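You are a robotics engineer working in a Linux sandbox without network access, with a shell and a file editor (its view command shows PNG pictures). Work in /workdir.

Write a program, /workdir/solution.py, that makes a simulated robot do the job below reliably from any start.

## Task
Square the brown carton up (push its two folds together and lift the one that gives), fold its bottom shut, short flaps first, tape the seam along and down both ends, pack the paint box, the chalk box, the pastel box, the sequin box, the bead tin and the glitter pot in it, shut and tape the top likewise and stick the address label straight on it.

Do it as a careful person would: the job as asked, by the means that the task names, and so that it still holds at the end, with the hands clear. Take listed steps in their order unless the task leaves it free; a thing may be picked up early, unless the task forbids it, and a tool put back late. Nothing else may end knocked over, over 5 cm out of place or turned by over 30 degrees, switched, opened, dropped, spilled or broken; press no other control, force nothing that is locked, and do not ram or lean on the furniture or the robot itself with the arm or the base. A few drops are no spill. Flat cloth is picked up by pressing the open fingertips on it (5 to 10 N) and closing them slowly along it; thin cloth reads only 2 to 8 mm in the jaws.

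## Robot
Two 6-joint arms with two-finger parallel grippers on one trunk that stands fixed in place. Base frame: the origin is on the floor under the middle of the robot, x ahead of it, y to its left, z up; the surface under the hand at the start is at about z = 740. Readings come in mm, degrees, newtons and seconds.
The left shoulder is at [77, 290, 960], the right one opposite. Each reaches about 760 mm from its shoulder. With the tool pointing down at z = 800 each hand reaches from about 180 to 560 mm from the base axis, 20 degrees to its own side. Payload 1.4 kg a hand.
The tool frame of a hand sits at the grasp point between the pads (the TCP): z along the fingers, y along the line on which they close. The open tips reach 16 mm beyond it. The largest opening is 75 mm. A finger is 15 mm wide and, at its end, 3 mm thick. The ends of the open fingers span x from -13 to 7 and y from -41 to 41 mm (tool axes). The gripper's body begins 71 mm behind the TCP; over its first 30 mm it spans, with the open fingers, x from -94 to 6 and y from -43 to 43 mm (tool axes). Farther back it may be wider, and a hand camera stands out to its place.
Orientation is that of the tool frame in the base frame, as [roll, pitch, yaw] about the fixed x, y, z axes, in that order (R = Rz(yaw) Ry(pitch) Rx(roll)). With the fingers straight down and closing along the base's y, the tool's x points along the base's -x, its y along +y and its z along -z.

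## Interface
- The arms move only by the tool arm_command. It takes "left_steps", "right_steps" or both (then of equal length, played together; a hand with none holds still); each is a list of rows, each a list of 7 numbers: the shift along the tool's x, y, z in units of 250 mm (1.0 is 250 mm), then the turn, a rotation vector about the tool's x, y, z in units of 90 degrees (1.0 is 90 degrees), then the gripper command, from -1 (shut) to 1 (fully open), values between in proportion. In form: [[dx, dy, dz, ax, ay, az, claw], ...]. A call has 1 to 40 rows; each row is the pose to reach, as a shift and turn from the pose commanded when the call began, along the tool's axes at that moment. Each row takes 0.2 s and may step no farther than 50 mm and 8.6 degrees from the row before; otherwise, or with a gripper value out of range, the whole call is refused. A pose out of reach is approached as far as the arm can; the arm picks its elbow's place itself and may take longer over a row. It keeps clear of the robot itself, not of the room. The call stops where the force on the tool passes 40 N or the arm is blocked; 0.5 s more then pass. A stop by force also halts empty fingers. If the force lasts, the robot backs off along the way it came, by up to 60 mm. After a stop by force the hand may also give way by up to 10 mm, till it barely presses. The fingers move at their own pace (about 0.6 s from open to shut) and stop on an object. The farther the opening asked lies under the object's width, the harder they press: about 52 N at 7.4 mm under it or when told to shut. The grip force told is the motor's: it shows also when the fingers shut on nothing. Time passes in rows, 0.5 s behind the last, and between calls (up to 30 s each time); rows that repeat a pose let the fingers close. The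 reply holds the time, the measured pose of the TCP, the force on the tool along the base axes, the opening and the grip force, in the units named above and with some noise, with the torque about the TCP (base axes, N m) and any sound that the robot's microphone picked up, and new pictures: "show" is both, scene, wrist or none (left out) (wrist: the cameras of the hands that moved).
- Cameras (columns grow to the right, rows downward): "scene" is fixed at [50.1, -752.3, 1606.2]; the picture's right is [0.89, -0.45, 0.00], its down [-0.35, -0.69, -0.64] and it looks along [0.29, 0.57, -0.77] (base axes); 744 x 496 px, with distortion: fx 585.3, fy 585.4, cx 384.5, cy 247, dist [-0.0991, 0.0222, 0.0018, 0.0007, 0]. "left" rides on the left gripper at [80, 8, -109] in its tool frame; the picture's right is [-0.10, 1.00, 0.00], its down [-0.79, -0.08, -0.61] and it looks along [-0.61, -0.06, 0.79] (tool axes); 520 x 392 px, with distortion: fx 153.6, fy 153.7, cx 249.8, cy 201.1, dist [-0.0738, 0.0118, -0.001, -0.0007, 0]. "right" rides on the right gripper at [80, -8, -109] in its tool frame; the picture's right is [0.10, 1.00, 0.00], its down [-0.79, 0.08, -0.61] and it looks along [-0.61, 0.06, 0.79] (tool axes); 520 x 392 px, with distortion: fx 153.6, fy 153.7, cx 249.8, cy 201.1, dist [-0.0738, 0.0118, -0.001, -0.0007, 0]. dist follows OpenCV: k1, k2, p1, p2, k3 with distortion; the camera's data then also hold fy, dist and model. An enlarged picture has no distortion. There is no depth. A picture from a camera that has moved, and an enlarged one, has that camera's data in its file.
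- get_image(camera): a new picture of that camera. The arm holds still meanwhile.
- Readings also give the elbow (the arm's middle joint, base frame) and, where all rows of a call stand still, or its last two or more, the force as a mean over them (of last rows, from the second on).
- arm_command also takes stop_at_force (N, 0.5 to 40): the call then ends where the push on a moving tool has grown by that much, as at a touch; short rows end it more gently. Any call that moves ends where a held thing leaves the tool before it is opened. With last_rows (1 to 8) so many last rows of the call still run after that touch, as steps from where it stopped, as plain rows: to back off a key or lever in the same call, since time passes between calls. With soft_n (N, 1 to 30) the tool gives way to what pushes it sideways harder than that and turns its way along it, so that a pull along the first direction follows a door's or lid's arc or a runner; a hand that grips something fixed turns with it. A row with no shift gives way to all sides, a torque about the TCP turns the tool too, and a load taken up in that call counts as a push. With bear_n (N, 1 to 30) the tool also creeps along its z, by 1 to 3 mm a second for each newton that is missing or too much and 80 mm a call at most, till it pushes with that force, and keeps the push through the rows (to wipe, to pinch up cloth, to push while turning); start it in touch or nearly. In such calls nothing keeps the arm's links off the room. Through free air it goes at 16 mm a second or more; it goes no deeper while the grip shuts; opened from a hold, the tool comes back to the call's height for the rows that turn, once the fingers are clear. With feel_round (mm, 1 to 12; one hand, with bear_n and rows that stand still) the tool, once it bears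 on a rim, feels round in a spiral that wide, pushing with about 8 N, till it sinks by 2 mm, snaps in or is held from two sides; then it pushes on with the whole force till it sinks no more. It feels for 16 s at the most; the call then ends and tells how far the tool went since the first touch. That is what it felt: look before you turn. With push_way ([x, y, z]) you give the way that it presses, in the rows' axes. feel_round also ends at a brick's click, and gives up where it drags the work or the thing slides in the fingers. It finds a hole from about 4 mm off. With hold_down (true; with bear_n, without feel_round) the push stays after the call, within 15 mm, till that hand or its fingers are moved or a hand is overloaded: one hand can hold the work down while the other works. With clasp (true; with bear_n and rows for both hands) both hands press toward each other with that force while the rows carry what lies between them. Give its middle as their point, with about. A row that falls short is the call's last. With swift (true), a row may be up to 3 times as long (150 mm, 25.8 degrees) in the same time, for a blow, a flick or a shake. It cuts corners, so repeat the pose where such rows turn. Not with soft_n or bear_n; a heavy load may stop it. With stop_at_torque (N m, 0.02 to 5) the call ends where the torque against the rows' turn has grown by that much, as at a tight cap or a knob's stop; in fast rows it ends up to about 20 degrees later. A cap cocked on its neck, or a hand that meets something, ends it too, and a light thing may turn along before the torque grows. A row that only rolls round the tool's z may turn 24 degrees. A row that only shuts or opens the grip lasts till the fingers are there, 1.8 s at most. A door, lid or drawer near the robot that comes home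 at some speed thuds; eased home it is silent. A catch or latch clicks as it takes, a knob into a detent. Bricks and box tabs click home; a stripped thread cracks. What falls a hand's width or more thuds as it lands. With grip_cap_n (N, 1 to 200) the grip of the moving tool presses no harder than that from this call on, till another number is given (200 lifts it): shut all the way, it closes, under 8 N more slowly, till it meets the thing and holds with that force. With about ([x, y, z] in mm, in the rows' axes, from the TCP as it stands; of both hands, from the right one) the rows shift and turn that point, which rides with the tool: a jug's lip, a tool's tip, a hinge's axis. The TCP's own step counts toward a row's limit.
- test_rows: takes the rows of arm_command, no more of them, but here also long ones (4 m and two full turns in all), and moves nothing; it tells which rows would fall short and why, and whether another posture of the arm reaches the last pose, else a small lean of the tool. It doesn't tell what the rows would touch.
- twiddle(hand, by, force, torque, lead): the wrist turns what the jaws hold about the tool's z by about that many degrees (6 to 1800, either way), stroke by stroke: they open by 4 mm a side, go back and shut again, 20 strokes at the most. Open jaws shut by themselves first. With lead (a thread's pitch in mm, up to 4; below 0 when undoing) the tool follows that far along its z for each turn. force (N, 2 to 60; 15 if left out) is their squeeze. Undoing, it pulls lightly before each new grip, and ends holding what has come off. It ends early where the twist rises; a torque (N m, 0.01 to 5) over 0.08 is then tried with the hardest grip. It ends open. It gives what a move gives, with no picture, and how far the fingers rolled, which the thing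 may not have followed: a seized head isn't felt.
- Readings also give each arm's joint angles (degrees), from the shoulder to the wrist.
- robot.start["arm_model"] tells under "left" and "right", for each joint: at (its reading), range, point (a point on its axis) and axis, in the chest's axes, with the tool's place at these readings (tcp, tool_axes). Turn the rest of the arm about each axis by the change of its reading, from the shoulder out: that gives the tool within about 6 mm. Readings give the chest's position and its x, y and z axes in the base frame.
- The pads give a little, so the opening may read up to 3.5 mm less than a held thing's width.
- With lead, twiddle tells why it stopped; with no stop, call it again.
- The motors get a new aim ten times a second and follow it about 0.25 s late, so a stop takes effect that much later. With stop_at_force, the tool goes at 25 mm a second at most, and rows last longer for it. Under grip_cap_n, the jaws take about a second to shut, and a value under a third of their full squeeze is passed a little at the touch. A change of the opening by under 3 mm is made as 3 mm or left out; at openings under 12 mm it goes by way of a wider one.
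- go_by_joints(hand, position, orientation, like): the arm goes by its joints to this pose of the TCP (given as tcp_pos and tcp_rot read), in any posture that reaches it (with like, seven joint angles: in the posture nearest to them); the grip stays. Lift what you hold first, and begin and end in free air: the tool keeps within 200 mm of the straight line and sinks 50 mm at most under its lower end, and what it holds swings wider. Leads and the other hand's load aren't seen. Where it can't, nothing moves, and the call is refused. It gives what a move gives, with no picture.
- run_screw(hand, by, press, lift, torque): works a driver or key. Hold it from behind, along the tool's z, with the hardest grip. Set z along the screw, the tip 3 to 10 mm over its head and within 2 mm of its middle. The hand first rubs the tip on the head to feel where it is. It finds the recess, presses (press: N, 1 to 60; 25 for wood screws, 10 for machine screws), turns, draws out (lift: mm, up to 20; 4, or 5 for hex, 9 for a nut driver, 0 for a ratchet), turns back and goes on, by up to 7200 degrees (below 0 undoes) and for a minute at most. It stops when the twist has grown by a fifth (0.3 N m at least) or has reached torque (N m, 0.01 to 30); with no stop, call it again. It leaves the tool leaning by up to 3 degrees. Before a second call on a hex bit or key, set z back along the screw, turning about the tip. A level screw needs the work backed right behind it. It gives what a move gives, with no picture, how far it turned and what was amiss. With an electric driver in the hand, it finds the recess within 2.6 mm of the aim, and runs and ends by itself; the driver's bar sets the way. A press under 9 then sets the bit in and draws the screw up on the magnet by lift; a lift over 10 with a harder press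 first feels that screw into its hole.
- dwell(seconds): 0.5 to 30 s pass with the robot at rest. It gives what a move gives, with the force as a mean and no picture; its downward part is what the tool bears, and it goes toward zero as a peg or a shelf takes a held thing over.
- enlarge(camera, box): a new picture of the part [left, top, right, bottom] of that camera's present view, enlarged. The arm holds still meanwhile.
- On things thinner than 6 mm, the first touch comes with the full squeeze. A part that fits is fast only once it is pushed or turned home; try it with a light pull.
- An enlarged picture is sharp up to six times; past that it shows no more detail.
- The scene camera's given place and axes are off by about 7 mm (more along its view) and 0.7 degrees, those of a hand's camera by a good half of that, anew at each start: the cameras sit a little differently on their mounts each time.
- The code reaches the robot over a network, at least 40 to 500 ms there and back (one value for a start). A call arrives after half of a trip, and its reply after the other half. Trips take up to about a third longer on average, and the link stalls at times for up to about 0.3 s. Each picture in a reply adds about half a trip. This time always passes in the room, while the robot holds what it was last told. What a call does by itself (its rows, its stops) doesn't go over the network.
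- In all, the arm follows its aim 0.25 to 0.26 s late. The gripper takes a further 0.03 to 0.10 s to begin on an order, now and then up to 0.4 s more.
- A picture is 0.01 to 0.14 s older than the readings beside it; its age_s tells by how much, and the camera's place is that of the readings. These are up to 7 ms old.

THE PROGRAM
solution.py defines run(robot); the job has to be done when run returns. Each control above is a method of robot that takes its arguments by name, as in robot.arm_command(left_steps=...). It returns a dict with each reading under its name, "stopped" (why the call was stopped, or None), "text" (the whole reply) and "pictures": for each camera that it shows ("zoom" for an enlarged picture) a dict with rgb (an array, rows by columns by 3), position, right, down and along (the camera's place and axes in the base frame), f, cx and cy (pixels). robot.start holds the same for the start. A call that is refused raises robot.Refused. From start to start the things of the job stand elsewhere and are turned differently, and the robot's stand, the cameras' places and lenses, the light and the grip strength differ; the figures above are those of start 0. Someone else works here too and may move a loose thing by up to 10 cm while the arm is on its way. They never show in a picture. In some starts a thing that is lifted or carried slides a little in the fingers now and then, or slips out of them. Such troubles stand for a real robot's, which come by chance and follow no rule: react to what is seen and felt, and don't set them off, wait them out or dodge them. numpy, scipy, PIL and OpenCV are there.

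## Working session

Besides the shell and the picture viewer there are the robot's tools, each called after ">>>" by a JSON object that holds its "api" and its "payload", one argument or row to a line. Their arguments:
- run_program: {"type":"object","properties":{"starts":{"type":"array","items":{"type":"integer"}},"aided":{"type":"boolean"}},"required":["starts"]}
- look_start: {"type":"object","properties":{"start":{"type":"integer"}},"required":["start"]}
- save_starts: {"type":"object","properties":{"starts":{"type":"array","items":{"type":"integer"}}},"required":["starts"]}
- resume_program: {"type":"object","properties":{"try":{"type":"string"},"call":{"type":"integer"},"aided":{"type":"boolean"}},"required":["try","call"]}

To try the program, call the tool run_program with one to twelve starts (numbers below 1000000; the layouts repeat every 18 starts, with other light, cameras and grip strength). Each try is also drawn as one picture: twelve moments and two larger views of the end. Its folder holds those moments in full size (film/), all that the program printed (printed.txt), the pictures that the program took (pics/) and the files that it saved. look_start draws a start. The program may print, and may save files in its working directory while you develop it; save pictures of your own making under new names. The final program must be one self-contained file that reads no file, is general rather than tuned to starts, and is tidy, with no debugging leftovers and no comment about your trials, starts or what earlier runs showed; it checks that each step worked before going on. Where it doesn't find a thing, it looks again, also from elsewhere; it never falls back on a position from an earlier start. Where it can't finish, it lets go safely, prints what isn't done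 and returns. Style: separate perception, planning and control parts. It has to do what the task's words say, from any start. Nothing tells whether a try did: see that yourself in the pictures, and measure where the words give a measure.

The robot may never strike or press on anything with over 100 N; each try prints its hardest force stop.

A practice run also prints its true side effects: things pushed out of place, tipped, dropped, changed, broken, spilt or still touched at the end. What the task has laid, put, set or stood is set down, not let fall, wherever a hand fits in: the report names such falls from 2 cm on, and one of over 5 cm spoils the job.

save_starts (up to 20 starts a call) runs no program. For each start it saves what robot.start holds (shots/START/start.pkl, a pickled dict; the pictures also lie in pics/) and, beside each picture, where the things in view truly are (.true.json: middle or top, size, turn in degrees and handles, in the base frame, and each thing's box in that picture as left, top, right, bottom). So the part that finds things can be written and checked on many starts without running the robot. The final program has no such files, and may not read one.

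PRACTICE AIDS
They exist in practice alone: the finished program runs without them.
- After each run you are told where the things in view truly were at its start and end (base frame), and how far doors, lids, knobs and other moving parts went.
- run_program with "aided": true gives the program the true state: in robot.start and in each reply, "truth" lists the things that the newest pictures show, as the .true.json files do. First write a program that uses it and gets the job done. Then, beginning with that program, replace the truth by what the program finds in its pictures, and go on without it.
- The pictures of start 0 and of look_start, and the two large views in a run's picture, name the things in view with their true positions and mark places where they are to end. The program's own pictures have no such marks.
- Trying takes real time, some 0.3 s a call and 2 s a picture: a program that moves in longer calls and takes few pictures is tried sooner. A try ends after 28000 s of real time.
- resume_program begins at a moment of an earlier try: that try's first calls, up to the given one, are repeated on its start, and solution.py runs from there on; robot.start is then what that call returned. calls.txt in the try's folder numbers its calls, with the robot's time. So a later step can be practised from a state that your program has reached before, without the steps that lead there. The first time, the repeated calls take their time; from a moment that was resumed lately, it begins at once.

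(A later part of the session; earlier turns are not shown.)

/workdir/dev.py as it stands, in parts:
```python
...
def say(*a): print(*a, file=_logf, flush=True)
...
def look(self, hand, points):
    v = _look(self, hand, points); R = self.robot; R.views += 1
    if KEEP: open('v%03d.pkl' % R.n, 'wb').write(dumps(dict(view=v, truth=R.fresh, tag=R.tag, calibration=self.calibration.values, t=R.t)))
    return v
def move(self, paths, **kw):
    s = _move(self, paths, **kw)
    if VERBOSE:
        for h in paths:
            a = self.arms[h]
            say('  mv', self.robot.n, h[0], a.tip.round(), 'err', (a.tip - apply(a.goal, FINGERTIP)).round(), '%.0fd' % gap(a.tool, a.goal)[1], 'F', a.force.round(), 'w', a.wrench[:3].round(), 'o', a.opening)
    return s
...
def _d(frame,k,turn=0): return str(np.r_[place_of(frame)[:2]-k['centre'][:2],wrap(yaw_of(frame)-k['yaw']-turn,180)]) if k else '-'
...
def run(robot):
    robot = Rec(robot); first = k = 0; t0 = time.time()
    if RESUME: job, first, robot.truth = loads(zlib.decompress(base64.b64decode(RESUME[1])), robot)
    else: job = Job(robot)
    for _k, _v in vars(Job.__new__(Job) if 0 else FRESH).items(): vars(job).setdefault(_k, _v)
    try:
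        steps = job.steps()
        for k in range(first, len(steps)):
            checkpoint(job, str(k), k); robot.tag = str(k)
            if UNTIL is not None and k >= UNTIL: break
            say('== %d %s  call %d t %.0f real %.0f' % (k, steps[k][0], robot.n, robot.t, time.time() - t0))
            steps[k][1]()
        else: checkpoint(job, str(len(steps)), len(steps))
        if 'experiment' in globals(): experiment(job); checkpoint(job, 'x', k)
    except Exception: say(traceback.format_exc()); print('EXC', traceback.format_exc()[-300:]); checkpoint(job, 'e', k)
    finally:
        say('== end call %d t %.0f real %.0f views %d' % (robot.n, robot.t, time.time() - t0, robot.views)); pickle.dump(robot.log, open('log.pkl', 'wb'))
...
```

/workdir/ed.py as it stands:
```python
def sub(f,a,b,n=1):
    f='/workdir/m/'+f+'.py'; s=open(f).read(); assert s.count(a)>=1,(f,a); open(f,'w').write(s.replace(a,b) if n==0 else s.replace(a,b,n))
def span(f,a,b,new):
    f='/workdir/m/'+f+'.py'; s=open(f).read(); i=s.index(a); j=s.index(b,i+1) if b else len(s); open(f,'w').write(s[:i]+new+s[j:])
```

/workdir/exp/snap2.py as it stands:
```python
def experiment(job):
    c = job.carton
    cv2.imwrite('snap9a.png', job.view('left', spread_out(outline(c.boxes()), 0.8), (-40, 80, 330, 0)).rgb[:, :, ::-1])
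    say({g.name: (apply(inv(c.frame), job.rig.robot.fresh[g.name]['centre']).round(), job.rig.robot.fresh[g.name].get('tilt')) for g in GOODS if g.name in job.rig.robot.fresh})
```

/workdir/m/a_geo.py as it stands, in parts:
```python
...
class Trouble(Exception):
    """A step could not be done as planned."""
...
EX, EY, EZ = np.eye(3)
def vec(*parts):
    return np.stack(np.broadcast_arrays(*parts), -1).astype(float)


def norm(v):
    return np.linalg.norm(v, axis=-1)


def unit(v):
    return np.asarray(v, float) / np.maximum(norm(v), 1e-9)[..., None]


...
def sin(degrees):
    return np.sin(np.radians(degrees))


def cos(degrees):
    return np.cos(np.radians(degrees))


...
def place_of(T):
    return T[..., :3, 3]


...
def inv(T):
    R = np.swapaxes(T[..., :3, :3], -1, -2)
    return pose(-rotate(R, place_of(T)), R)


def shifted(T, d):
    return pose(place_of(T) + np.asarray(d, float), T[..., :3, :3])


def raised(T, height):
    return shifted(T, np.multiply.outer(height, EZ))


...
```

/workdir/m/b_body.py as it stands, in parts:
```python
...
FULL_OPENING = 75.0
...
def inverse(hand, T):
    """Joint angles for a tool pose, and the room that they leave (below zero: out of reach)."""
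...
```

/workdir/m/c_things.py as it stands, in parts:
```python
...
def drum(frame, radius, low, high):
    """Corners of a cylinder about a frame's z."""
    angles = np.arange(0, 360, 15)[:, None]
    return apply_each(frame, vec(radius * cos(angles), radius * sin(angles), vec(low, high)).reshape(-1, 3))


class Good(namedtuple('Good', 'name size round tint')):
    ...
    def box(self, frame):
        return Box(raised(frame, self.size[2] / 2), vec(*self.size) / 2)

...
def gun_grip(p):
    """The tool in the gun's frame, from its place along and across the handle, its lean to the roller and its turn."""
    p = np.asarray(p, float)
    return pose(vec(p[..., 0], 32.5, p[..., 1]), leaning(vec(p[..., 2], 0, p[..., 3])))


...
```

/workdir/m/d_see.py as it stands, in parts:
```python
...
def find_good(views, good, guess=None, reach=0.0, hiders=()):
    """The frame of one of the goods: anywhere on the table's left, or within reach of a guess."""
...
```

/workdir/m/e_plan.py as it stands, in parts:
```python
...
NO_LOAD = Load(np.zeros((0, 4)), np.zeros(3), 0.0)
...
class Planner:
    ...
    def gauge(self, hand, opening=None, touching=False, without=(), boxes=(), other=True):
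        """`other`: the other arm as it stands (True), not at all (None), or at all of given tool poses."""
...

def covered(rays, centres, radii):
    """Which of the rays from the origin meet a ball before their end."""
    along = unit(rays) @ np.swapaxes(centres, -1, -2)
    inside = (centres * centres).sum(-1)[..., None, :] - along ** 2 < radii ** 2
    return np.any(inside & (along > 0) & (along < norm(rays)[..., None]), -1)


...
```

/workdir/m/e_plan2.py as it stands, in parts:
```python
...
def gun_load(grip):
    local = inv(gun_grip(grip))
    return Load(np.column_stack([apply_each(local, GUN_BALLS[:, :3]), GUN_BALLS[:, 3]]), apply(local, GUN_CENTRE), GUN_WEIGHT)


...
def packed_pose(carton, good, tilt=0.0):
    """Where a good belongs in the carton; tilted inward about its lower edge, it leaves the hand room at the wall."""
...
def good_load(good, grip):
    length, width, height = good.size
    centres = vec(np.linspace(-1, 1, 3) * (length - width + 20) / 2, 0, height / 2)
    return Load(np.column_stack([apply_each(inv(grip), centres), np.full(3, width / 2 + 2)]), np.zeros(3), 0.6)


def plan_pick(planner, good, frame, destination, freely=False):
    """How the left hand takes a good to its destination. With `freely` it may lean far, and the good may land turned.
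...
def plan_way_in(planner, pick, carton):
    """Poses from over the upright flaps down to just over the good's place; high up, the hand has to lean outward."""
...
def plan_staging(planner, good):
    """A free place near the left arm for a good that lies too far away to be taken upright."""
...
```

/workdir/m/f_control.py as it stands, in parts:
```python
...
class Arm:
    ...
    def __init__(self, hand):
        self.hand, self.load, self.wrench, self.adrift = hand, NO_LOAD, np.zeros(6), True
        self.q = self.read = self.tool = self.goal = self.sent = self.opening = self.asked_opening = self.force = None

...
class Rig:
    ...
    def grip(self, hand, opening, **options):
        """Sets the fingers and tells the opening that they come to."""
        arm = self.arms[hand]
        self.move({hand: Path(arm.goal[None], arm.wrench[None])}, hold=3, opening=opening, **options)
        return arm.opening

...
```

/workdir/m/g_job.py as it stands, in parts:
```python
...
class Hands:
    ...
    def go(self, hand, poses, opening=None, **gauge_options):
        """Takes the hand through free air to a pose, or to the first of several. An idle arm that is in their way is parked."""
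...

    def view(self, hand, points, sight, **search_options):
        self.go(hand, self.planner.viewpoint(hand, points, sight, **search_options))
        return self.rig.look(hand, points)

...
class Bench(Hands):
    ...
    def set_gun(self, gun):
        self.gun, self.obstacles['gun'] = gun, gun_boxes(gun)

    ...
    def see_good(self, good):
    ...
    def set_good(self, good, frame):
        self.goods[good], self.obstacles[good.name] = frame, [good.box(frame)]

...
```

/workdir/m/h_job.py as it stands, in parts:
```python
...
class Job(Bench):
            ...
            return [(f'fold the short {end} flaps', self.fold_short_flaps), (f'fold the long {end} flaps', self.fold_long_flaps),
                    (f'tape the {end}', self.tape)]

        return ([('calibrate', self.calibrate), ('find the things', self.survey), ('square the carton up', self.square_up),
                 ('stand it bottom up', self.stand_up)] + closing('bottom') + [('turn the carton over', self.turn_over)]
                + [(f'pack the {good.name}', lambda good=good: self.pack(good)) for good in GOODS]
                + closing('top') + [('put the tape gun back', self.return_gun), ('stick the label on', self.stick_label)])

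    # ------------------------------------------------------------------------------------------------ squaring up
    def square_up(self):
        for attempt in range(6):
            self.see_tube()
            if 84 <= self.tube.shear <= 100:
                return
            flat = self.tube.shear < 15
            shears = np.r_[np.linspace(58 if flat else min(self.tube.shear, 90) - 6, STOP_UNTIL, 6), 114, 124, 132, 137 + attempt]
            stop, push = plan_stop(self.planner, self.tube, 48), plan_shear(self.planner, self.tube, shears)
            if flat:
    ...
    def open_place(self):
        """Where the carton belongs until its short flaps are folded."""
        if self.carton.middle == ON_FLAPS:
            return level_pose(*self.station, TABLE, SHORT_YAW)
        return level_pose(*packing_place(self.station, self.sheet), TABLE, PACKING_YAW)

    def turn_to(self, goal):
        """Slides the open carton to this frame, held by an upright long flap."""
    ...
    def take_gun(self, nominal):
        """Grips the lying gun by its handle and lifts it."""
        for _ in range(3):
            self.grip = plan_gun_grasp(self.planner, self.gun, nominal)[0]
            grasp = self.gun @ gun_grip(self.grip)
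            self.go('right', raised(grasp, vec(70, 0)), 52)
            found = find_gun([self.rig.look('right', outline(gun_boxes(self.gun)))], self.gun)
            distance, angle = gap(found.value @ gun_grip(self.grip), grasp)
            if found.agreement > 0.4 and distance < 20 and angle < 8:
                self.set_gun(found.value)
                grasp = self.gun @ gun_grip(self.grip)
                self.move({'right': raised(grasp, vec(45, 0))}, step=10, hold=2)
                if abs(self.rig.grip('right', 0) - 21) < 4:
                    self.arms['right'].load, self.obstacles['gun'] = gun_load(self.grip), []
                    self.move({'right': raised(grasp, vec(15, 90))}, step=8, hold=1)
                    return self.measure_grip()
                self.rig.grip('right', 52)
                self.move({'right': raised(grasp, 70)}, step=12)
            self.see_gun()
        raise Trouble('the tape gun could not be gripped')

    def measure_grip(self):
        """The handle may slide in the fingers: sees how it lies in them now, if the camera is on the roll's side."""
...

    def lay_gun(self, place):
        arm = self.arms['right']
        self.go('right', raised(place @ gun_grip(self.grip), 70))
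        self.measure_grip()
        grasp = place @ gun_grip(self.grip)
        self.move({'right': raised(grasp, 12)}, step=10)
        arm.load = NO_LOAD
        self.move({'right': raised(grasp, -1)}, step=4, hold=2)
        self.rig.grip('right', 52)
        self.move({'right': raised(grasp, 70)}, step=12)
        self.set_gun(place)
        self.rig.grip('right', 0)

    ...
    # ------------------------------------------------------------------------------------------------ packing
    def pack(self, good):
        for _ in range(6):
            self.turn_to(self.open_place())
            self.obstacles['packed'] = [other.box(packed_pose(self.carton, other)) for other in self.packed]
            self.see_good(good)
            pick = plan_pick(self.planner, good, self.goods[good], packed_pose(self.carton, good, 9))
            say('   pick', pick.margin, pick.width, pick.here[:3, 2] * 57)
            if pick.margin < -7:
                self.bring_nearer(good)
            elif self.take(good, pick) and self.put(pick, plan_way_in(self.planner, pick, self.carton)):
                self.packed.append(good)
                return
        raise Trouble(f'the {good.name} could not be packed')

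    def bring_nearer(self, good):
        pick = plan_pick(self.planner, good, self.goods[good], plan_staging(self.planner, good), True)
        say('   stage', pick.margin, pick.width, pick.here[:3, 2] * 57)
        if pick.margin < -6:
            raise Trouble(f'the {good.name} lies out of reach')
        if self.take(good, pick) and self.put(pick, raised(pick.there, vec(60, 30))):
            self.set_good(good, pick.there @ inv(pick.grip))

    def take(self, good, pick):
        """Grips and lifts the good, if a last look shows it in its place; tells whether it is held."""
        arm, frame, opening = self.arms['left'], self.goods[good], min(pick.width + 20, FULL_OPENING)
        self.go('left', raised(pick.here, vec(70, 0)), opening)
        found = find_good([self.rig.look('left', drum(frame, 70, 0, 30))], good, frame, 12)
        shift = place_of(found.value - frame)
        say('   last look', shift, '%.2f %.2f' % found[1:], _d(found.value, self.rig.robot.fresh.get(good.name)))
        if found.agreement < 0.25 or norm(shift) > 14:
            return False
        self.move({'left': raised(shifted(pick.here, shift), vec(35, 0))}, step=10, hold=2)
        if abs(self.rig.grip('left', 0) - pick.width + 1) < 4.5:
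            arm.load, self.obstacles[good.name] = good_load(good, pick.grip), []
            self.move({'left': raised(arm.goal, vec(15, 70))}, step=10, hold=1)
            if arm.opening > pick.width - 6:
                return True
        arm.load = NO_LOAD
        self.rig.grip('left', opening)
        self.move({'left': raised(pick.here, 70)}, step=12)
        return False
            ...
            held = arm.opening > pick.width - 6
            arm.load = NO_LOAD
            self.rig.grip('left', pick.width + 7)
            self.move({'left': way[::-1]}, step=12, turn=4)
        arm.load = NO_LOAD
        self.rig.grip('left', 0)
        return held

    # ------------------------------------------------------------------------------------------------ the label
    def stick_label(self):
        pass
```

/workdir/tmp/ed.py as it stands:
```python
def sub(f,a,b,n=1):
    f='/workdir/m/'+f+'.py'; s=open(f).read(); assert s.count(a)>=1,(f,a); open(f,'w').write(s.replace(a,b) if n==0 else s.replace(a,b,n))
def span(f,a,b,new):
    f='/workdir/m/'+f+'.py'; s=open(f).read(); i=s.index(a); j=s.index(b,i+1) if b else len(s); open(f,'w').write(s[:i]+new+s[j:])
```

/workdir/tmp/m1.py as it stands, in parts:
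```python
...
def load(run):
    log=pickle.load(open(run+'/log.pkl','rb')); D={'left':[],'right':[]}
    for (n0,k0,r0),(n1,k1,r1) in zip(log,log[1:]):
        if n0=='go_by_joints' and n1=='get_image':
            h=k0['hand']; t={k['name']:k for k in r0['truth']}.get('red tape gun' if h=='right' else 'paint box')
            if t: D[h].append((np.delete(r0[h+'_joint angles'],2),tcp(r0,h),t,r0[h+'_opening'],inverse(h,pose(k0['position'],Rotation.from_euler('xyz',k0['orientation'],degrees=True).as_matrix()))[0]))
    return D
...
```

```bash
cd /workdir; ./py - <<'E'
from ed import *
sub('f_control',"self.q = self.read = self.tool = self.goal = self.sent = self.opening = self.asked_opening = self.force = None",
"self.q = self.read = self.tool = self.goal = self.sent = self.opening = self.asked_opening = self.force = self.taken_at = None")
sub('e_plan','''

def covered(rays''','''
    def way_out(self, hand):
        """The freest of some short straight ways from where the hand is."""
        tool = self.arms[hand].tool
        level = vec(cos(np.arange(0, 360, 60)), sin(np.arange(0, 360, 60)), 0)
        directions = unit(np.vstack([EZ, -tool[:3, 2], EZ - tool[:3, 2], level + EZ, level + 0.2 * EZ]))
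        ways = shifted(tool, directions[:, None] * vec(15, 35, 70)[:, None])
        q, room = inverse(hand, ways)
        free = np.minimum(self.gauge(hand)(q), 25) + 3 * np.minimum(room, 0)
        return ways[np.argmax(free.sum(-1) + 10 * directions[:, 2])]


def covered(rays''')
sub('g_job','''    def view(self, hand, points, sight''','''    def lift(self, hand, load, height):
        """Lifts what the fingers have gripped."""
        arm = self.arms[hand]
        arm.load, arm.taken_at = load, arm.goal
        self.move({hand: raised(arm.goal, vec(15, height))}, step=9, hold=1)

    def set_down(self, hand, tool, opening):
        """Lowers what the hand holds till the tool is at this pose, and opens the fingers."""
        self.move({hand: raised(tool, 12)}, step=10)
        self.arms[hand].load = NO_LOAD
        self.move({hand: raised(tool, -2)}, step=4, hold=2)
        self.rig.grip(hand, opening)

    def let_go(self):
        """Takes both hands off whatever they touch; what they still carry goes back to where it was taken."""
        for hand, arm in self.arms.items():
            if arm.opening < 10:
                arm.load = NO_LOAD
            if arm.load is NO_LOAD and arm.opening > arm.asked_opening + 1.5:
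                self.rig.grip(hand, arm.opening + 14)
            self.rig.move({hand: self.planner.way_out(hand)}, step=12, hold=1)
        for hand, arm in self.arms.items():
            if arm.load is not NO_LOAD:
                self.go(hand, raised(arm.taken_at, vec(70, 0)))
                self.set_down(hand, arm.taken_at, arm.opening + 20)
                self.move({hand: raised(arm.taken_at, 70)}, step=12)
            self.rig.grip(hand, 0)

    def view(self, hand, points, sight''')
sub('g_job',"arm.load is NO_LOAD and","not arm.load.weight and")
sub('g_job',"if arm.load is not NO_LOAD:","if arm.load.weight:")
sub('h_job','''                    self.arms['right'].load, self.obstacles['gun'] = gun_load(self.grip), []
                    self.move({'right': raised(grasp, vec(15, 90))}, step=8, hold=1)
''','''                    self.lift('right', gun_load(self.grip), 90)
                    self.obstacles['gun'] = []
''')
span('h_job','    def lay_gun','        self.set_gun(place)','''    def lay_gun(self, place):
        self.go('right', raised(place @ gun_grip(self.grip), vec(70, 0)))
        self.measure_grip()
        grasp = place @ gun_grip(self.grip)
        self.set_down('right', grasp, 52)
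        self.move({'right': raised(grasp, 70)}, step=12)
''')
span('h_job','    def pack(self','    # ------------------------------------------------------------------------------------------------ the label','''    def pack(self, good):
        for _ in range(4):
            self.turn_to(self.open_place())
            self.obstacles['packed'] = [other.box(packed_pose(self.carton, other)) for other in self.packed]
            self.see_good(good)
            pick = plan_pick(self.planner, good, self.goods[good], packed_pose(self.carton, good, 9))
            say('   pick', pick.margin, pick.width, pick.here[:3, 2] * 57)
            if pick.margin < -7:
                self.bring_nearer(good)
            elif self.take(good, pick):
                self.put(pick, plan_way_in(self.planner, pick, self.carton))
                return self.packed.append(good)
        raise Trouble(f'the {good.name} could not be packed')

    def bring_nearer(self, good):
        pick = plan_pick(self.planner, good, self.goods[good], plan_staging(self.planner, good), True)
        say('   stage', pick.margin, pick.width, pick.here[:3, 2] * 57)
        if pick.margin < -6:
            raise Trouble(f'the {good.name} lies out of reach')
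        if self.take(good, pick):
            self.put(pick, raised(pick.there, vec(60, 30)))
            self.set_good(good, pick.there @ inv(pick.grip))

    def take(self, good, pick):
        """Grips and lifts the good, if a last look shows it in its place; tells whether it did."""
        frame = self.goods[good]
        self.go('left', raised(pick.here, vec(70, 0)), min(pick.width + 20, FULL_OPENING))
        found = find_good([self.rig.look('left', drum(frame, 70, 0, 30))], good, frame, 12)
        shift = place_of(found.value - frame)
        say('   last look', shift, '%.2f %.2f' % found[1:], _d(found.value, self.rig.robot.fresh.get(good.name)))
        if found.agreement < 0.25 or norm(shift) > 14:
            return False
        self.move({'left': raised(shifted(pick.here, shift), vec(35, 0))}, step=10, hold=2)
        self.rig.grip('left', 0)
        self.check_grip('left', pick.width)
        self.lift('left', good_load(good, pick.grip), 70)
        self.obstacles[good.name] = []
        return True

    def put(self, pick, way):
        """Takes the good down this way, sets it down and comes back up."""
        self.go('left', np.concatenate([way, [pick.there]]))
        self.check_grip('left', pick.width)
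        self.move({'left': way[1:]}, step=12, turn=3, hold=1)
        self.set_down('left', pick.there, pick.width + 7)
        self.move({'left': way[::-1]}, step=12, turn=4)
        self.rig.grip('left', 0)

''')
sub('g_job','''    def lift(self, hand, load, height):''','''    def check_grip(self, hand, width):
        if abs(self.arms[hand].opening - width + 1) > 4.5:
            raise Trouble(f'the {hand} hand does not hold what it should')

    def lift(self, hand, load, height):''')
sub('h_job','''    # ------------------------------------------------------------------------------------------------ squaring up
''','''    def attempt(self, name, step):
        """Does a step; after a trouble it lets go and begins the step anew, with fresh looks. Tells whether it got done."""
        for _ in range(4):
            try:
                step()
                return True
            except (Trouble, self.rig.robot.Refused) as trouble:
                print(f'Trying to {name}: {trouble}')
                say('  TROUBLE', self.rig.robot.n, trouble, traceback.format_exc().count('File'), [f.name + ':%d' % f.lineno for f in traceback.extract_tb(trouble.__traceback__)])
                self.let_go()
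        return False

    # ------------------------------------------------------------------------------------------------ squaring up
''')
E
sed -i "s/            steps\[k\]\[1\]()/            if not job.attempt(*steps[k]): checkpoint(job, 'e', k); return/" dev.py
sed -i "s/    for _k, _v in vars(Job.__new__/    for _a in job.arms.values(): vars(_a).setdefault('taken_at', None)\n&/" dev.py
R=61:8 U=14 ./mk exp/snap2.py
```

```text
resume 061_start4 356
22:32:05
```

>>> {"api": "resume_program", "payload": {
  "try": "061_start4",
  "call": 356,
  "aided": true
}}

```text
start 4: the program ran to its end; ended at 1184 s after 188 calls; force stops 0; side effects: none; picture: runs/064_start4/film.png
truly, at the start (base frame, mm): brown carton middle [441.0, -61.0, 742.0], turned -110.0 degrees; paint box middle [465.0, 187.0, 754.0], turned 158.0 degrees; brown carton inside top [400.0, -45.0, 828.0], turned -110.0 degrees; chalk box middle [345.0, 187.0, 751.0], turned -102.0 degrees; pastel box middle [447.0, 299.0, 750.0], turned -51.0 degrees; sequin box middle [589.0, 113.0, 752.0], turned 129.0 degrees; bead tin middle [569.0, 216.0, 752.0], turned -116.0 degrees; glitter pot middle [677.0, 190.0, 756.0], turned 167.0 degrees; address label middle [681.0, -525.0, 815.0], turned -95.0 degrees; wooden gift tray middle [350.0, 480.0, 755.0], turned -90.0 degrees; round tape measure middle [394.0, 658.0, 752.0], turned 90.0 degrees; brown carton back bottom flap middle [294.0, -187.0, 752.0], turned to 0.0 degrees (shut 90.0, open 0.0); ribbon roll middle [220.0, 658.0, 753.0], turned 90.0 degrees; needle case middle [451.0, 658.0, 763.0], turned 90.0 degrees; brown carton right bottom flap middle [285.0, -221.0, 745.0], turned to -0.0 degrees (shut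 90.0, open 0.0); brown carton back wall middle [382.0, -220.0, 752.0], turned to 178.0 degrees (shut 90.0, open 0.0)
truly, at the end (base frame, mm): brown carton middle [476.0, -93.0, 792.0], turned -117.0 degrees; paint box middle [432.0, -64.0, 761.0], turned 63.0 degrees; brown carton inside top [399.0, -53.0, 748.0], turned -117.0 degrees; chalk box middle [370.0, -31.0, 758.0], turned -119.0 degrees; pastel box middle [370.0, -32.0, 779.0], turned 63.0 degrees; sequin box middle [431.0, -66.0, 787.0], turned -117.0 degrees; bead tin middle [431.0, -65.0, 811.0], turned -112.0 degrees; glitter pot middle [372.0, -34.0, 805.0], turned 37.0 degrees; address label middle [681.0, -525.0, 815.0], turned -95.0 degrees; brown carton back top flap middle [322.0, -12.0, 886.0], turned to -0.2 degrees (shut 90.0, open 0.0); brown carton left top flap middle [454.0, 57.0, 882.0], turned to -0.0 degrees (shut 90.0, open 0.0); brown carton front top flap middle [477.0, -93.0, 886.0], turned to -1.4 degrees (shut 90.0, open 0.0); brown carton right top flap middle [344.0, -161.0, 882.0], turned to -0.0 degrees (shut 90.0, open 0.0); brown carton back wall middle [322.0, -12.0, 792.0], turned to 89.2 degrees (shut 90.0, open 0.0); brown carton left wall middle [454.0, 57.0, 792.0], turned to 90.8 degrees (shut 90.0, open 0.0); brown carton left bottom flap middle [434.0, 18.0, 746.0], turned to 89.9 degrees (shut 90.0, open 0.0)
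truly, parts that move: brown carton back bottom flap turns from 90 (shut) to 0 (open) degrees: 0 at the start, 0 to 90 on the way, 90 at the end; brown carton right bottom flap turns from 90 (shut) to 0 (open) degrees: -0 at the start, -0 to 92.2 on the way, 89.9 at the end; brown carton back wall turns from 90 (shut) to 0 (open) degrees: 178 at the start, 89.2 to 178 on the way, 89.2 at the end; brown carton right top flap turns from 90 (shut) to 0 (open) degrees: -0 at the start, -0 to -0 on the way, -0 at the end; brown carton left top flap turns from 90 (shut) to 0 (open) degrees: -0 at the start, -0 to -0 on the way, -0 at the end; brown carton back top flap turns from 90 (shut) to 0 (open) degrees: 1.4 at the start, -0.2 to 1.4 on the way, -0.2 at the end; brown carton front top flap turns from 90 (shut) to 0 (open) degrees: 0.7 at the start, -1.5 to 0.7 on the way, -1.4 at the end; brown carton right wall turns from 90 (shut) to 0 (open) degrees: 90.8 at the start, 90.8 to 90.8 on the way, 90.8 at the end
```

```bash
cd /workdir; W=200 N=100 ./L | grep -v "SEE.*carton"; ./show 2 0.6
```

```text
runs/064_start4
== 8 pack the paint box call 356 t 752 real 0
 fit [461 188 159] 0.24 0.95
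 fit [459 186 156] 0.43 0.79
 fit [461 186 156] 0.54 0.93
 SEE 380 good paint box [461.3 185.9 156.4] err [-3.7 -1.1 -1.6]
 pick 2.12955106680014 45 [0.8 -0.3 -57 ]
 fit [462 188 158] 0.53 0.97
 last look [1.2 1.7 0 ] 0.53 0.97 [-2.5 0.6 -0.2]
== 9 pack the chalk box call 392 t 834 real 67
 fit [342 189 78] 0.26 0.95
 fit [342 184 77] 0.46 0.68
 fit [343 187 78] 0.48 0.94
 SEE 404 good chalk box [343.4 186.9 77.8] err [-1.6 -0.1 -0.2]
 pick -0.573899366263273 52 [-0.2 -0.9 -57 ]
 fit [342 187 77] 0.33 0.96
 last look [-1.9 -0.2 0 ] 0.33 0.96 [-3.5 -0.3 -0.6]
== 10 pack the pastel box call 416 t 890 real 112
 fit [444 302 130] 0.16 0.95
 fit [443 299 129] 0.42 0.83
 SEE 428 good pastel box [443.5 298.3 128.1] err [-3.5 -0.7 -0.9]
 pick 1.2795817804389564 48 [-0.5 0.6 -57 ]
 last look [1 0.3 0 ] 0.67 0.97 [-2.6 -0.5 -0 ]
== 11 pack the sequin box call 440 t 943 real 153
 fit [586 116 132] 0.45 0.94
 SEE 446 good sequin box [586.3 115.7 131.9] err [-2.7 2.7 2.9]
 pick -33.751252901146565 45 [2.9 -3.2 -56.8]
 stage 12.70809635074935 45 [18.6 -20.8 -49.7]
 fit [586 116 129] 0.40 0.96
 last look [0.1 0.1 0 ] 0.40 0.96 [-2.6 2.8 0.2]
 fit [409 271 84] 0.18 0.94
 fit [411 270 78] 0.42 0.86
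 fit [413 270 84] 0.53 0.95
 SEE 470 good sequin box [413.1 269.9 83.7] err [-0.9 -1.1 -0.3]
 pick 2.9381263756708726 45 [0.1 1.2 -57 ]
 fit [411 269 83] 0.44 0.95
 last look [-2.2 -0.5 0 ] 0.44 0.95 [-3.1 -1.6 -1 ]
== 12 pack the bead tin call 482 t 1039 real 233
 fit [566 218 -0] 0.56 0.93
 SEE 488 good bead tin [566.4 218 -0.2] err [-2.6 2 -64.2]
 pick 0.7594528796915654 52 [0.3 0.5 -57 ]
 fit [568 215 2] 0.56 0.96
 last look [1.1 -2.7 0 ] 0.56 0.96 [-1.5 -0.6 -62.2]
== 13 pack the glitter pot call 500 t 1085 real 270
 SEE 506 good glitter pot [672.7 190.9 -1.4] err [-4.3 0.9 11.6]
 pick -18.014950421281853 42 [7.5 -10.3 -55.6]
 stage 10.09690906787098 42 [37.2 -5.1 -42.9]
 fit [673 191 5] 0.39 0.95
 last look [0.6 0.5 0 ] 0.39 0.95 [-3.7 1.4 17.5]
 fit [431 271 6] 0.32 0.93
 SEE 530 good glitter pot [432.2 270 -12.5] err [-3.8 -1 84.5]
 pick 5.535325559887134 42 [0.9 -2.5 -56.9]
 fit [433 270 -6] 0.44 0.96
 last look [0.5 -0.1 0 ] 0.44 0.96 [-3.3 -1.1 -88.7]
{'paint box': (array([36., 3., 21]), 0), 'chalk box': (array([-34., 4., 18]), 0), 'pastel box': (array([-34., 3., 39]), 0), 'sequin box': (array([36., 0., 47]), 0), 'bead tin': (array([35., 1., 71]), 
== end call 544 t 1184 real 350 views 50
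1
```

View /workdir/tmp/a.png

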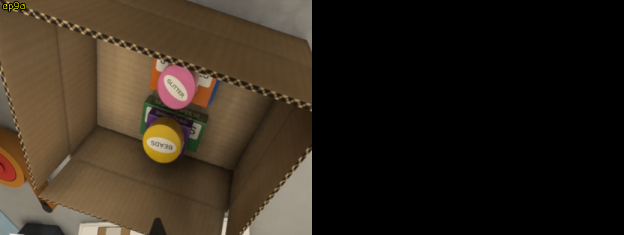

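```bash
cd /workdir; R=64:14 U=18 ./mk exp/snap.py; cat exp/snap.py
```

```text
resume 064_start4 542
22:38:51
def experiment(job):
    job.park('left'); job.park('right')
    snap(job, place_of(job.carton.frame) + 100 * EZ, 420)
    c = job.carton
    for h, sight in (('right', (70, 35, 330, 0)), ('left', (-55, 35, 330, 0))):
        cv2.imwrite('snap9%s.png' % h[:3], job.view(h, spread_out(outline(c.boxes()), 1.1), sight).rgb[:, :, ::-1])
```

>>> {"api": "resume_program", "payload": {
  "try": "064_start4",
  "call": 542,
  "aided": true
}}

```text
start 4: the program ran to its end; ended at 1673 s after 237 calls; force stops 1, the hardest at 42 N; side effects: none; picture: runs/065_start4/film.png
truly, at the start (base frame, mm): brown carton middle [441.0, -61.0, 742.0], turned -110.0 degrees; paint box middle [465.0, 187.0, 754.0], turned 158.0 degrees; brown carton inside top [400.0, -45.0, 828.0], turned -110.0 degrees; chalk box middle [345.0, 187.0, 751.0], turned -102.0 degrees; pastel box middle [447.0, 299.0, 750.0], turned -51.0 degrees; sequin box middle [589.0, 113.0, 752.0], turned 129.0 degrees; bead tin middle [569.0, 216.0, 752.0], turned -116.0 degrees; glitter pot middle [677.0, 190.0, 756.0], turned 167.0 degrees; address label middle [681.0, -525.0, 815.0], turned -95.0 degrees; wooden gift tray middle [350.0, 480.0, 755.0], turned -90.0 degrees; round tape measure middle [394.0, 658.0, 752.0], turned 90.0 degrees; brown carton back bottom flap middle [294.0, -187.0, 752.0], turned to 0.0 degrees (shut 90.0, open 0.0); ribbon roll middle [220.0, 658.0, 753.0], turned 90.0 degrees; needle case middle [451.0, 658.0, 763.0], turned 90.0 degrees; brown carton right bottom flap middle [285.0, -221.0, 745.0], turned to -0.0 degrees (shut 90.0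, open 0.0); brown carton back wall middle [382.0, -220.0, 752.0], turned to 178.0 degrees (shut 90.0, open 0.0)
truly, at the end (base frame, mm): brown carton middle [553.0, 33.0, 792.0], turned -72.0 degrees; paint box middle [451.0, 194.0, 754.0], turned 156.0 degrees; brown carton inside top [471.0, 6.0, 748.0], turned -72.0 degrees; chalk box middle [345.0, 187.0, 751.0], turned -102.0 degrees; pastel box middle [447.0, 299.0, 750.0], turned -51.0 degrees; sequin box middle [589.0, 113.0, 752.0], turned 129.0 degrees; bead tin middle [569.0, 216.0, 752.0], turned -116.0 degrees; glitter pot middle [677.0, 190.0, 756.0], turned 167.0 degrees; address label middle [681.0, -525.0, 815.0], turned -95.0 degrees; brown carton back top flap middle [421.0, -8.0, 869.0], turned to 53.6 degrees (shut 90.0, open 0.0); brown carton front top flap middle [520.0, 22.0, 869.0], turned to 53.5 degrees (shut 90.0, open 0.0); brown carton left top flap middle [445.0, 82.0, 837.0], turned to 92.4 degrees (shut 90.0, open 0.0); red tape gun middle [418.0, -467.0, 769.0], turned 46.0 degrees; brown carton right top flap middle [496.0, -68.0, 836.0], turned to 93.9 degrees (shut 90.0, open 0.0); brown carton back wall middle [388.0, -19.0, 792.0], turned to 89.3 degrees (shut 90.0, open 0.0); brown carton left wall middle [432.0, 123.0, 792.0], turned to 90.7 degrees (shut 90.0, open 0.0)
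truly, parts that move: brown carton back bottom flap turns from 90 (shut) to 0 (open) degrees: 0 at the start, 0 to 90 on the way, 90 at the end; brown carton right bottom flap turns from 90 (shut) to 0 (open) degrees: -0 at the start, -0 to 92.2 on the way, 91.6 at the end; brown carton back wall turns from 90 (shut) to 0 (open) degrees: 178 at the start, 89.2 to 178 on the way, 89.3 at the end; brown carton right top flap turns from 90 (shut) to 0 (open) degrees: -0 at the start, -0 to 154.8 on the way, 93.9 at the end; brown carton left top flap turns from 90 (shut) to 0 (open) degrees: -0 at the start, -0 to 151.6 on the way, 92.4 at the end; brown carton back top flap turns from 90 (shut) to 0 (open) degrees: 1.4 at the start, -0.6 to 90.6 on the way, 53.6 at the end; brown carton front top flap turns from 90 (shut) to 0 (open) degrees: 0.7 at the start, 0.6 to 90.5 on the way, 53.5 at the end; brown carton right wall turns from 90 (shut) to 0 (open) degrees: 90.8 at the start, 90.8 to 90.8 on the way, 90.8 at the end
Trying to tape the top: a move was stopped: out of reach
Trying to tape the top: the left arm has no room to press on the carton
Trying to tape the top: the left arm has no room to press on the carton
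Trying to tape the top: the left arm has no room to press on the carton
```

```bash
cd /workdir; W=230 N=100 ./L
```

```text
runs/065_start4
== 14 fold the short top flaps call 542 t 1153 real 0
 SEE 548 carton [383.7 -72.7 -27.1] [0 0 0 0] | front [461.0, -115.0, 792.0] yaw -117.0 tilt 90 mid [384.5 -74.5 792 ] yaw -27.1 bt:-0 ft:1 lt:-0 lw:91 rb:92 rt:-0
 SEE 560 carton [396.9 -55.2 -27.1] [0 0 0 0] | front [475.0, -97.0, 792.0] yaw -117.0 tilt 90 mid [398 -56.5 792 ] yaw -27.3 bb:90 bt:-1 ft:1 lt:-0 lw:91 rt:-0
 SEE 583 carton [396.7 -54 -27.1] [91 0 90 0] | front [475.0, -97.0, 792.0] yaw -117.0 tilt 90 mid [398.5 -56 792 ] yaw -27.2 bt:-1 fb:90 ft:1 lt:93 lw:91 rb:92 rt:95
== 15 fold the long top flaps call 583 t 1253 real 83
 SEE 587 carton [396.8 -54.1 -27.1] [90 0 91 0] | front [475.0, -97.0, 792.0] yaw -117.0 tilt 90 mid [398.5 -56 792 ] yaw -27.2 bt:-1 ft:1 lt:93 lw:91 rb:92 rt:95
 SEE 599 carton [404.7 -46.5 23.2] [90 0 89 0] | front [486.0, -13.0, 792.0] yaw -66.0 tilt 90 mid [406 -47.5 792 ] yaw 24.2 bt:-0 ft:1 lb:91 lt:92 lw:91 rt:94
 SEE 617 carton [436.9 -33.1 28.2] [90 59 89 51] | front [516.0, 6.0, 792.0] yaw -61.0 tilt 90 mid [439 -34 792] yaw 28.5 bb:90 bt:37 ft:46 lt:92 lw:91 rt:94
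== 16 tape the top call 617 t 1338 real 157
 SEE 619 gun [550 -378 50.8] err [-4.6 3.3 0.8]
 fit [440 -431 47] 0.24 0.95
 grip [-192 -2 3 180] [-191.8 8.2 -0.7 180 ]
 SEE 627 carton [437.2 -33.7 28.4] [90 48 90 49] | front [516.0, 6.0, 792.0] yaw -61.0 tilt 90 bt:37 ft:46 lt:92 lw:91
 grip [-191.8 8.2 -0.7 180 ] [-196.5 6.7 0.9 180 ]
 roll 640 [-148 -52 88] off [-3 4 -1] shift [0 0 0] trim [0 0 0]
 roll 641 [-148 -52 88] off [-2 1 -1] shift [0 0 0] trim [0.5 -0.1 -0.4]
 ! 642 arm_command heard: rip
 roll 642 [-134 -52 88] off [-3 4 -3] shift [0 0 0] trim [0.8 0 -0.5]
 roll 643 [-134 -52 88] off [-1 1 -4] shift [0 3 0] trim [0.9 0 -0.4]
 ! 644 arm_command heard: rip
 roll 644 [-134 -38 88] off [-4 1 -6] shift [0 4 0] trim [0.5 -0 0.1]
 roll 645 [-134 -38 88] off [-4 -0 -5] shift [-0 4 0] trim [0.6 0 0.4]
 roll 646 [-134 -38 88] off [-2 0 -4] shift [-0 4 0] trim [0.6 0 0.7]
 ! 647 arm_command heard: rip
 roll 647 [-134 -24 88] off [2 -1 1] shift [-0 4 0] trim [0.5 0 0.9]
 roll 648 [-134 -10 88] off [4 1 3] shift [-0 4 0] trim [0.1 -0 1.1]
 roll 649 [-134 -1 88] off [6 14 6] shift [-0 4 0] trim [-0.4 0 1.4]
 roll 650 [-130 9 88] off [-6 29 -5] shift [-0 4 0] trim [-0.4 0 1.4]
 roll 651 [-112 12 88] off [-8 10 -9] shift [-0 4 0] trim [-0.4 0 0 ]
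 roll 652 [-112 12 88] off [-4 5 -2] shift [-0 4 -7] trim [1 -0.3 0 ]
 roll 653 [-112 12 88] off [-1 2 0] shift [-0 4 -9] trim [1.7 -0.5 0 ]
 roll 654 [-94 12 88] off [3 -10 0] shift [-0 4 -9] trim [1.8 -0.6 0 ]
 roll 655 [-94 12 88] off [3 -8 -0] shift [-0 4 -8] trim [1.2 -0.1 0 ]
 roll 656 [-94 12 88] off [2 -5 -0] shift [-0 4 -9] trim [0.6 0.2 0 ]
 roll 657 [-76 12 88] off [2 -2 0] shift [-0 4 -9] trim [0.1 0.4 0 ]
 grip [-196.5 6.7 0.9 180 ] [-196.4 13.5 -5.8 180 ]
 roll 665 [-55 12 82] off [-3 -8 -0] shift [-0 4 -9] trim [-0.2 0.5 0 ]
 roll 666 [-55 12 82] off [-2 -3 0] shift [-0 4 -9] trim [0.8 0.9 0 ]
 roll 667 [-34 12 75] off [1 8 1] shift [-0 4 -9] trim [1.4 1 0 ]
 roll 668 [-34 12 75] off [1 8 0] shift [-0 4 -8] trim [1.1 0.6 0 ]
 roll 669 [-34 12 75] off [1 7 -0] shift [-0 4 -7] trim [0.9 0.2 0 ]
 roll 670 [-12 12 69] off [-1 -6 0] shift [-0 4 -8] trim [0.6 -0.1 0 ]
 roll 671 [-12 12 69] off [-1 -4 0] shift [-0 4 -8] trim [0.7 0.2 0 ]
 ! 672 arm_command heard: snap
 roll 672 [9 12 62] off [-0 -1 1] shift [-0 4 -7] trim [0.8 0.4 0 ]
 roll 673 [30 12 56] off [1 -1 1] shift [-0 4 -7] trim [0.8 0.4 0 ]
 grip [-196.4 13.5 -5.8 180 ] [-196.4 2.8 -1.4 180 ]
 roll 675 [50 12 50] off [3 2 1] shift [-0 4 -6] trim [0.6 0.5 0 ]
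 roll 676 [71 12 43] off [0 -1 0] shift [-0 4 -6] trim [0 0.6 0 ]
 roll 677 [91 12 37] off [-1 -1 1] shift [-0 4 -6] trim [-0.1 0.7 0 ]
 ! 678 arm_command right hand out of reach, approached as far as the arm can: row 3 (row 3: the arm would meet the other arm; short by 10.0 mm and 0.0 degrees)
 TROUBLE 678 a move was stopped: out of reach 4 ['attempt:1827', 'tape:2122', 'roll:2096', 'move:1601']
 SEE 694 gun [544.5 -379.9 50.2] err [-3.9 4.7 1.2]
 fit [434 -431 47] 0.23 0.96
 grip [-192 -2 3 180] [-193.1 8.1 -0.8 180 ]
 SEE 702 carton [464.6 -0.5 18 ] [90 77 91 96] | front [549.0, 27.0, 792.0] yaw -72.0 tilt 90 bt:54 ft:48 lt:92 lw:91 rt:94
 TROUBLE 710 the left arm has no room to press on the carton 4 ['attempt:1827', 'tape:2110', 'plan_press:1258', 'solve:1041']
 SEE 723 gun [545.4 -383.5 49.3] err -
 fit [435 -433 46] 0.26 0.95
 grip [-192 -2 3 180] [-193.4 8.1 -0.3 180 ]
 SEE 731 carton [465.5 5.8 18.4] [90 75 91 92] | front [550.0, 29.0, 792.0] yaw -72.0 tilt 90 bt:54 ft:53 lt:92 lw:91 rt:94
 TROUBLE 739 the left arm has no room to press on the carton 4 ['attempt:1827', 'tape:2110', 'plan_press:1258', 'solve:1041']
 SEE 752 gun [546.6 -388.9 47.9] err -
 fit [435 -434 45] 0.24 0.96
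 grip [-192 -2 3 180] [-193.2 8.9 -0.6 180 ]
 SEE 760 carton [467.5 7.3 18.5] [90 79 90 94] | front [551.0, 31.0, 792.0] yaw -72.0 tilt 90 bt:54 ft:54 lt:92 lw:91 rt:94
 TROUBLE 768 the left arm has no room to press on the carton 4 ['attempt:1827', 'tape:2110', 'plan_press:1258', 'solve:1041']
== end call 779 t 1673 real 495 views 31
```

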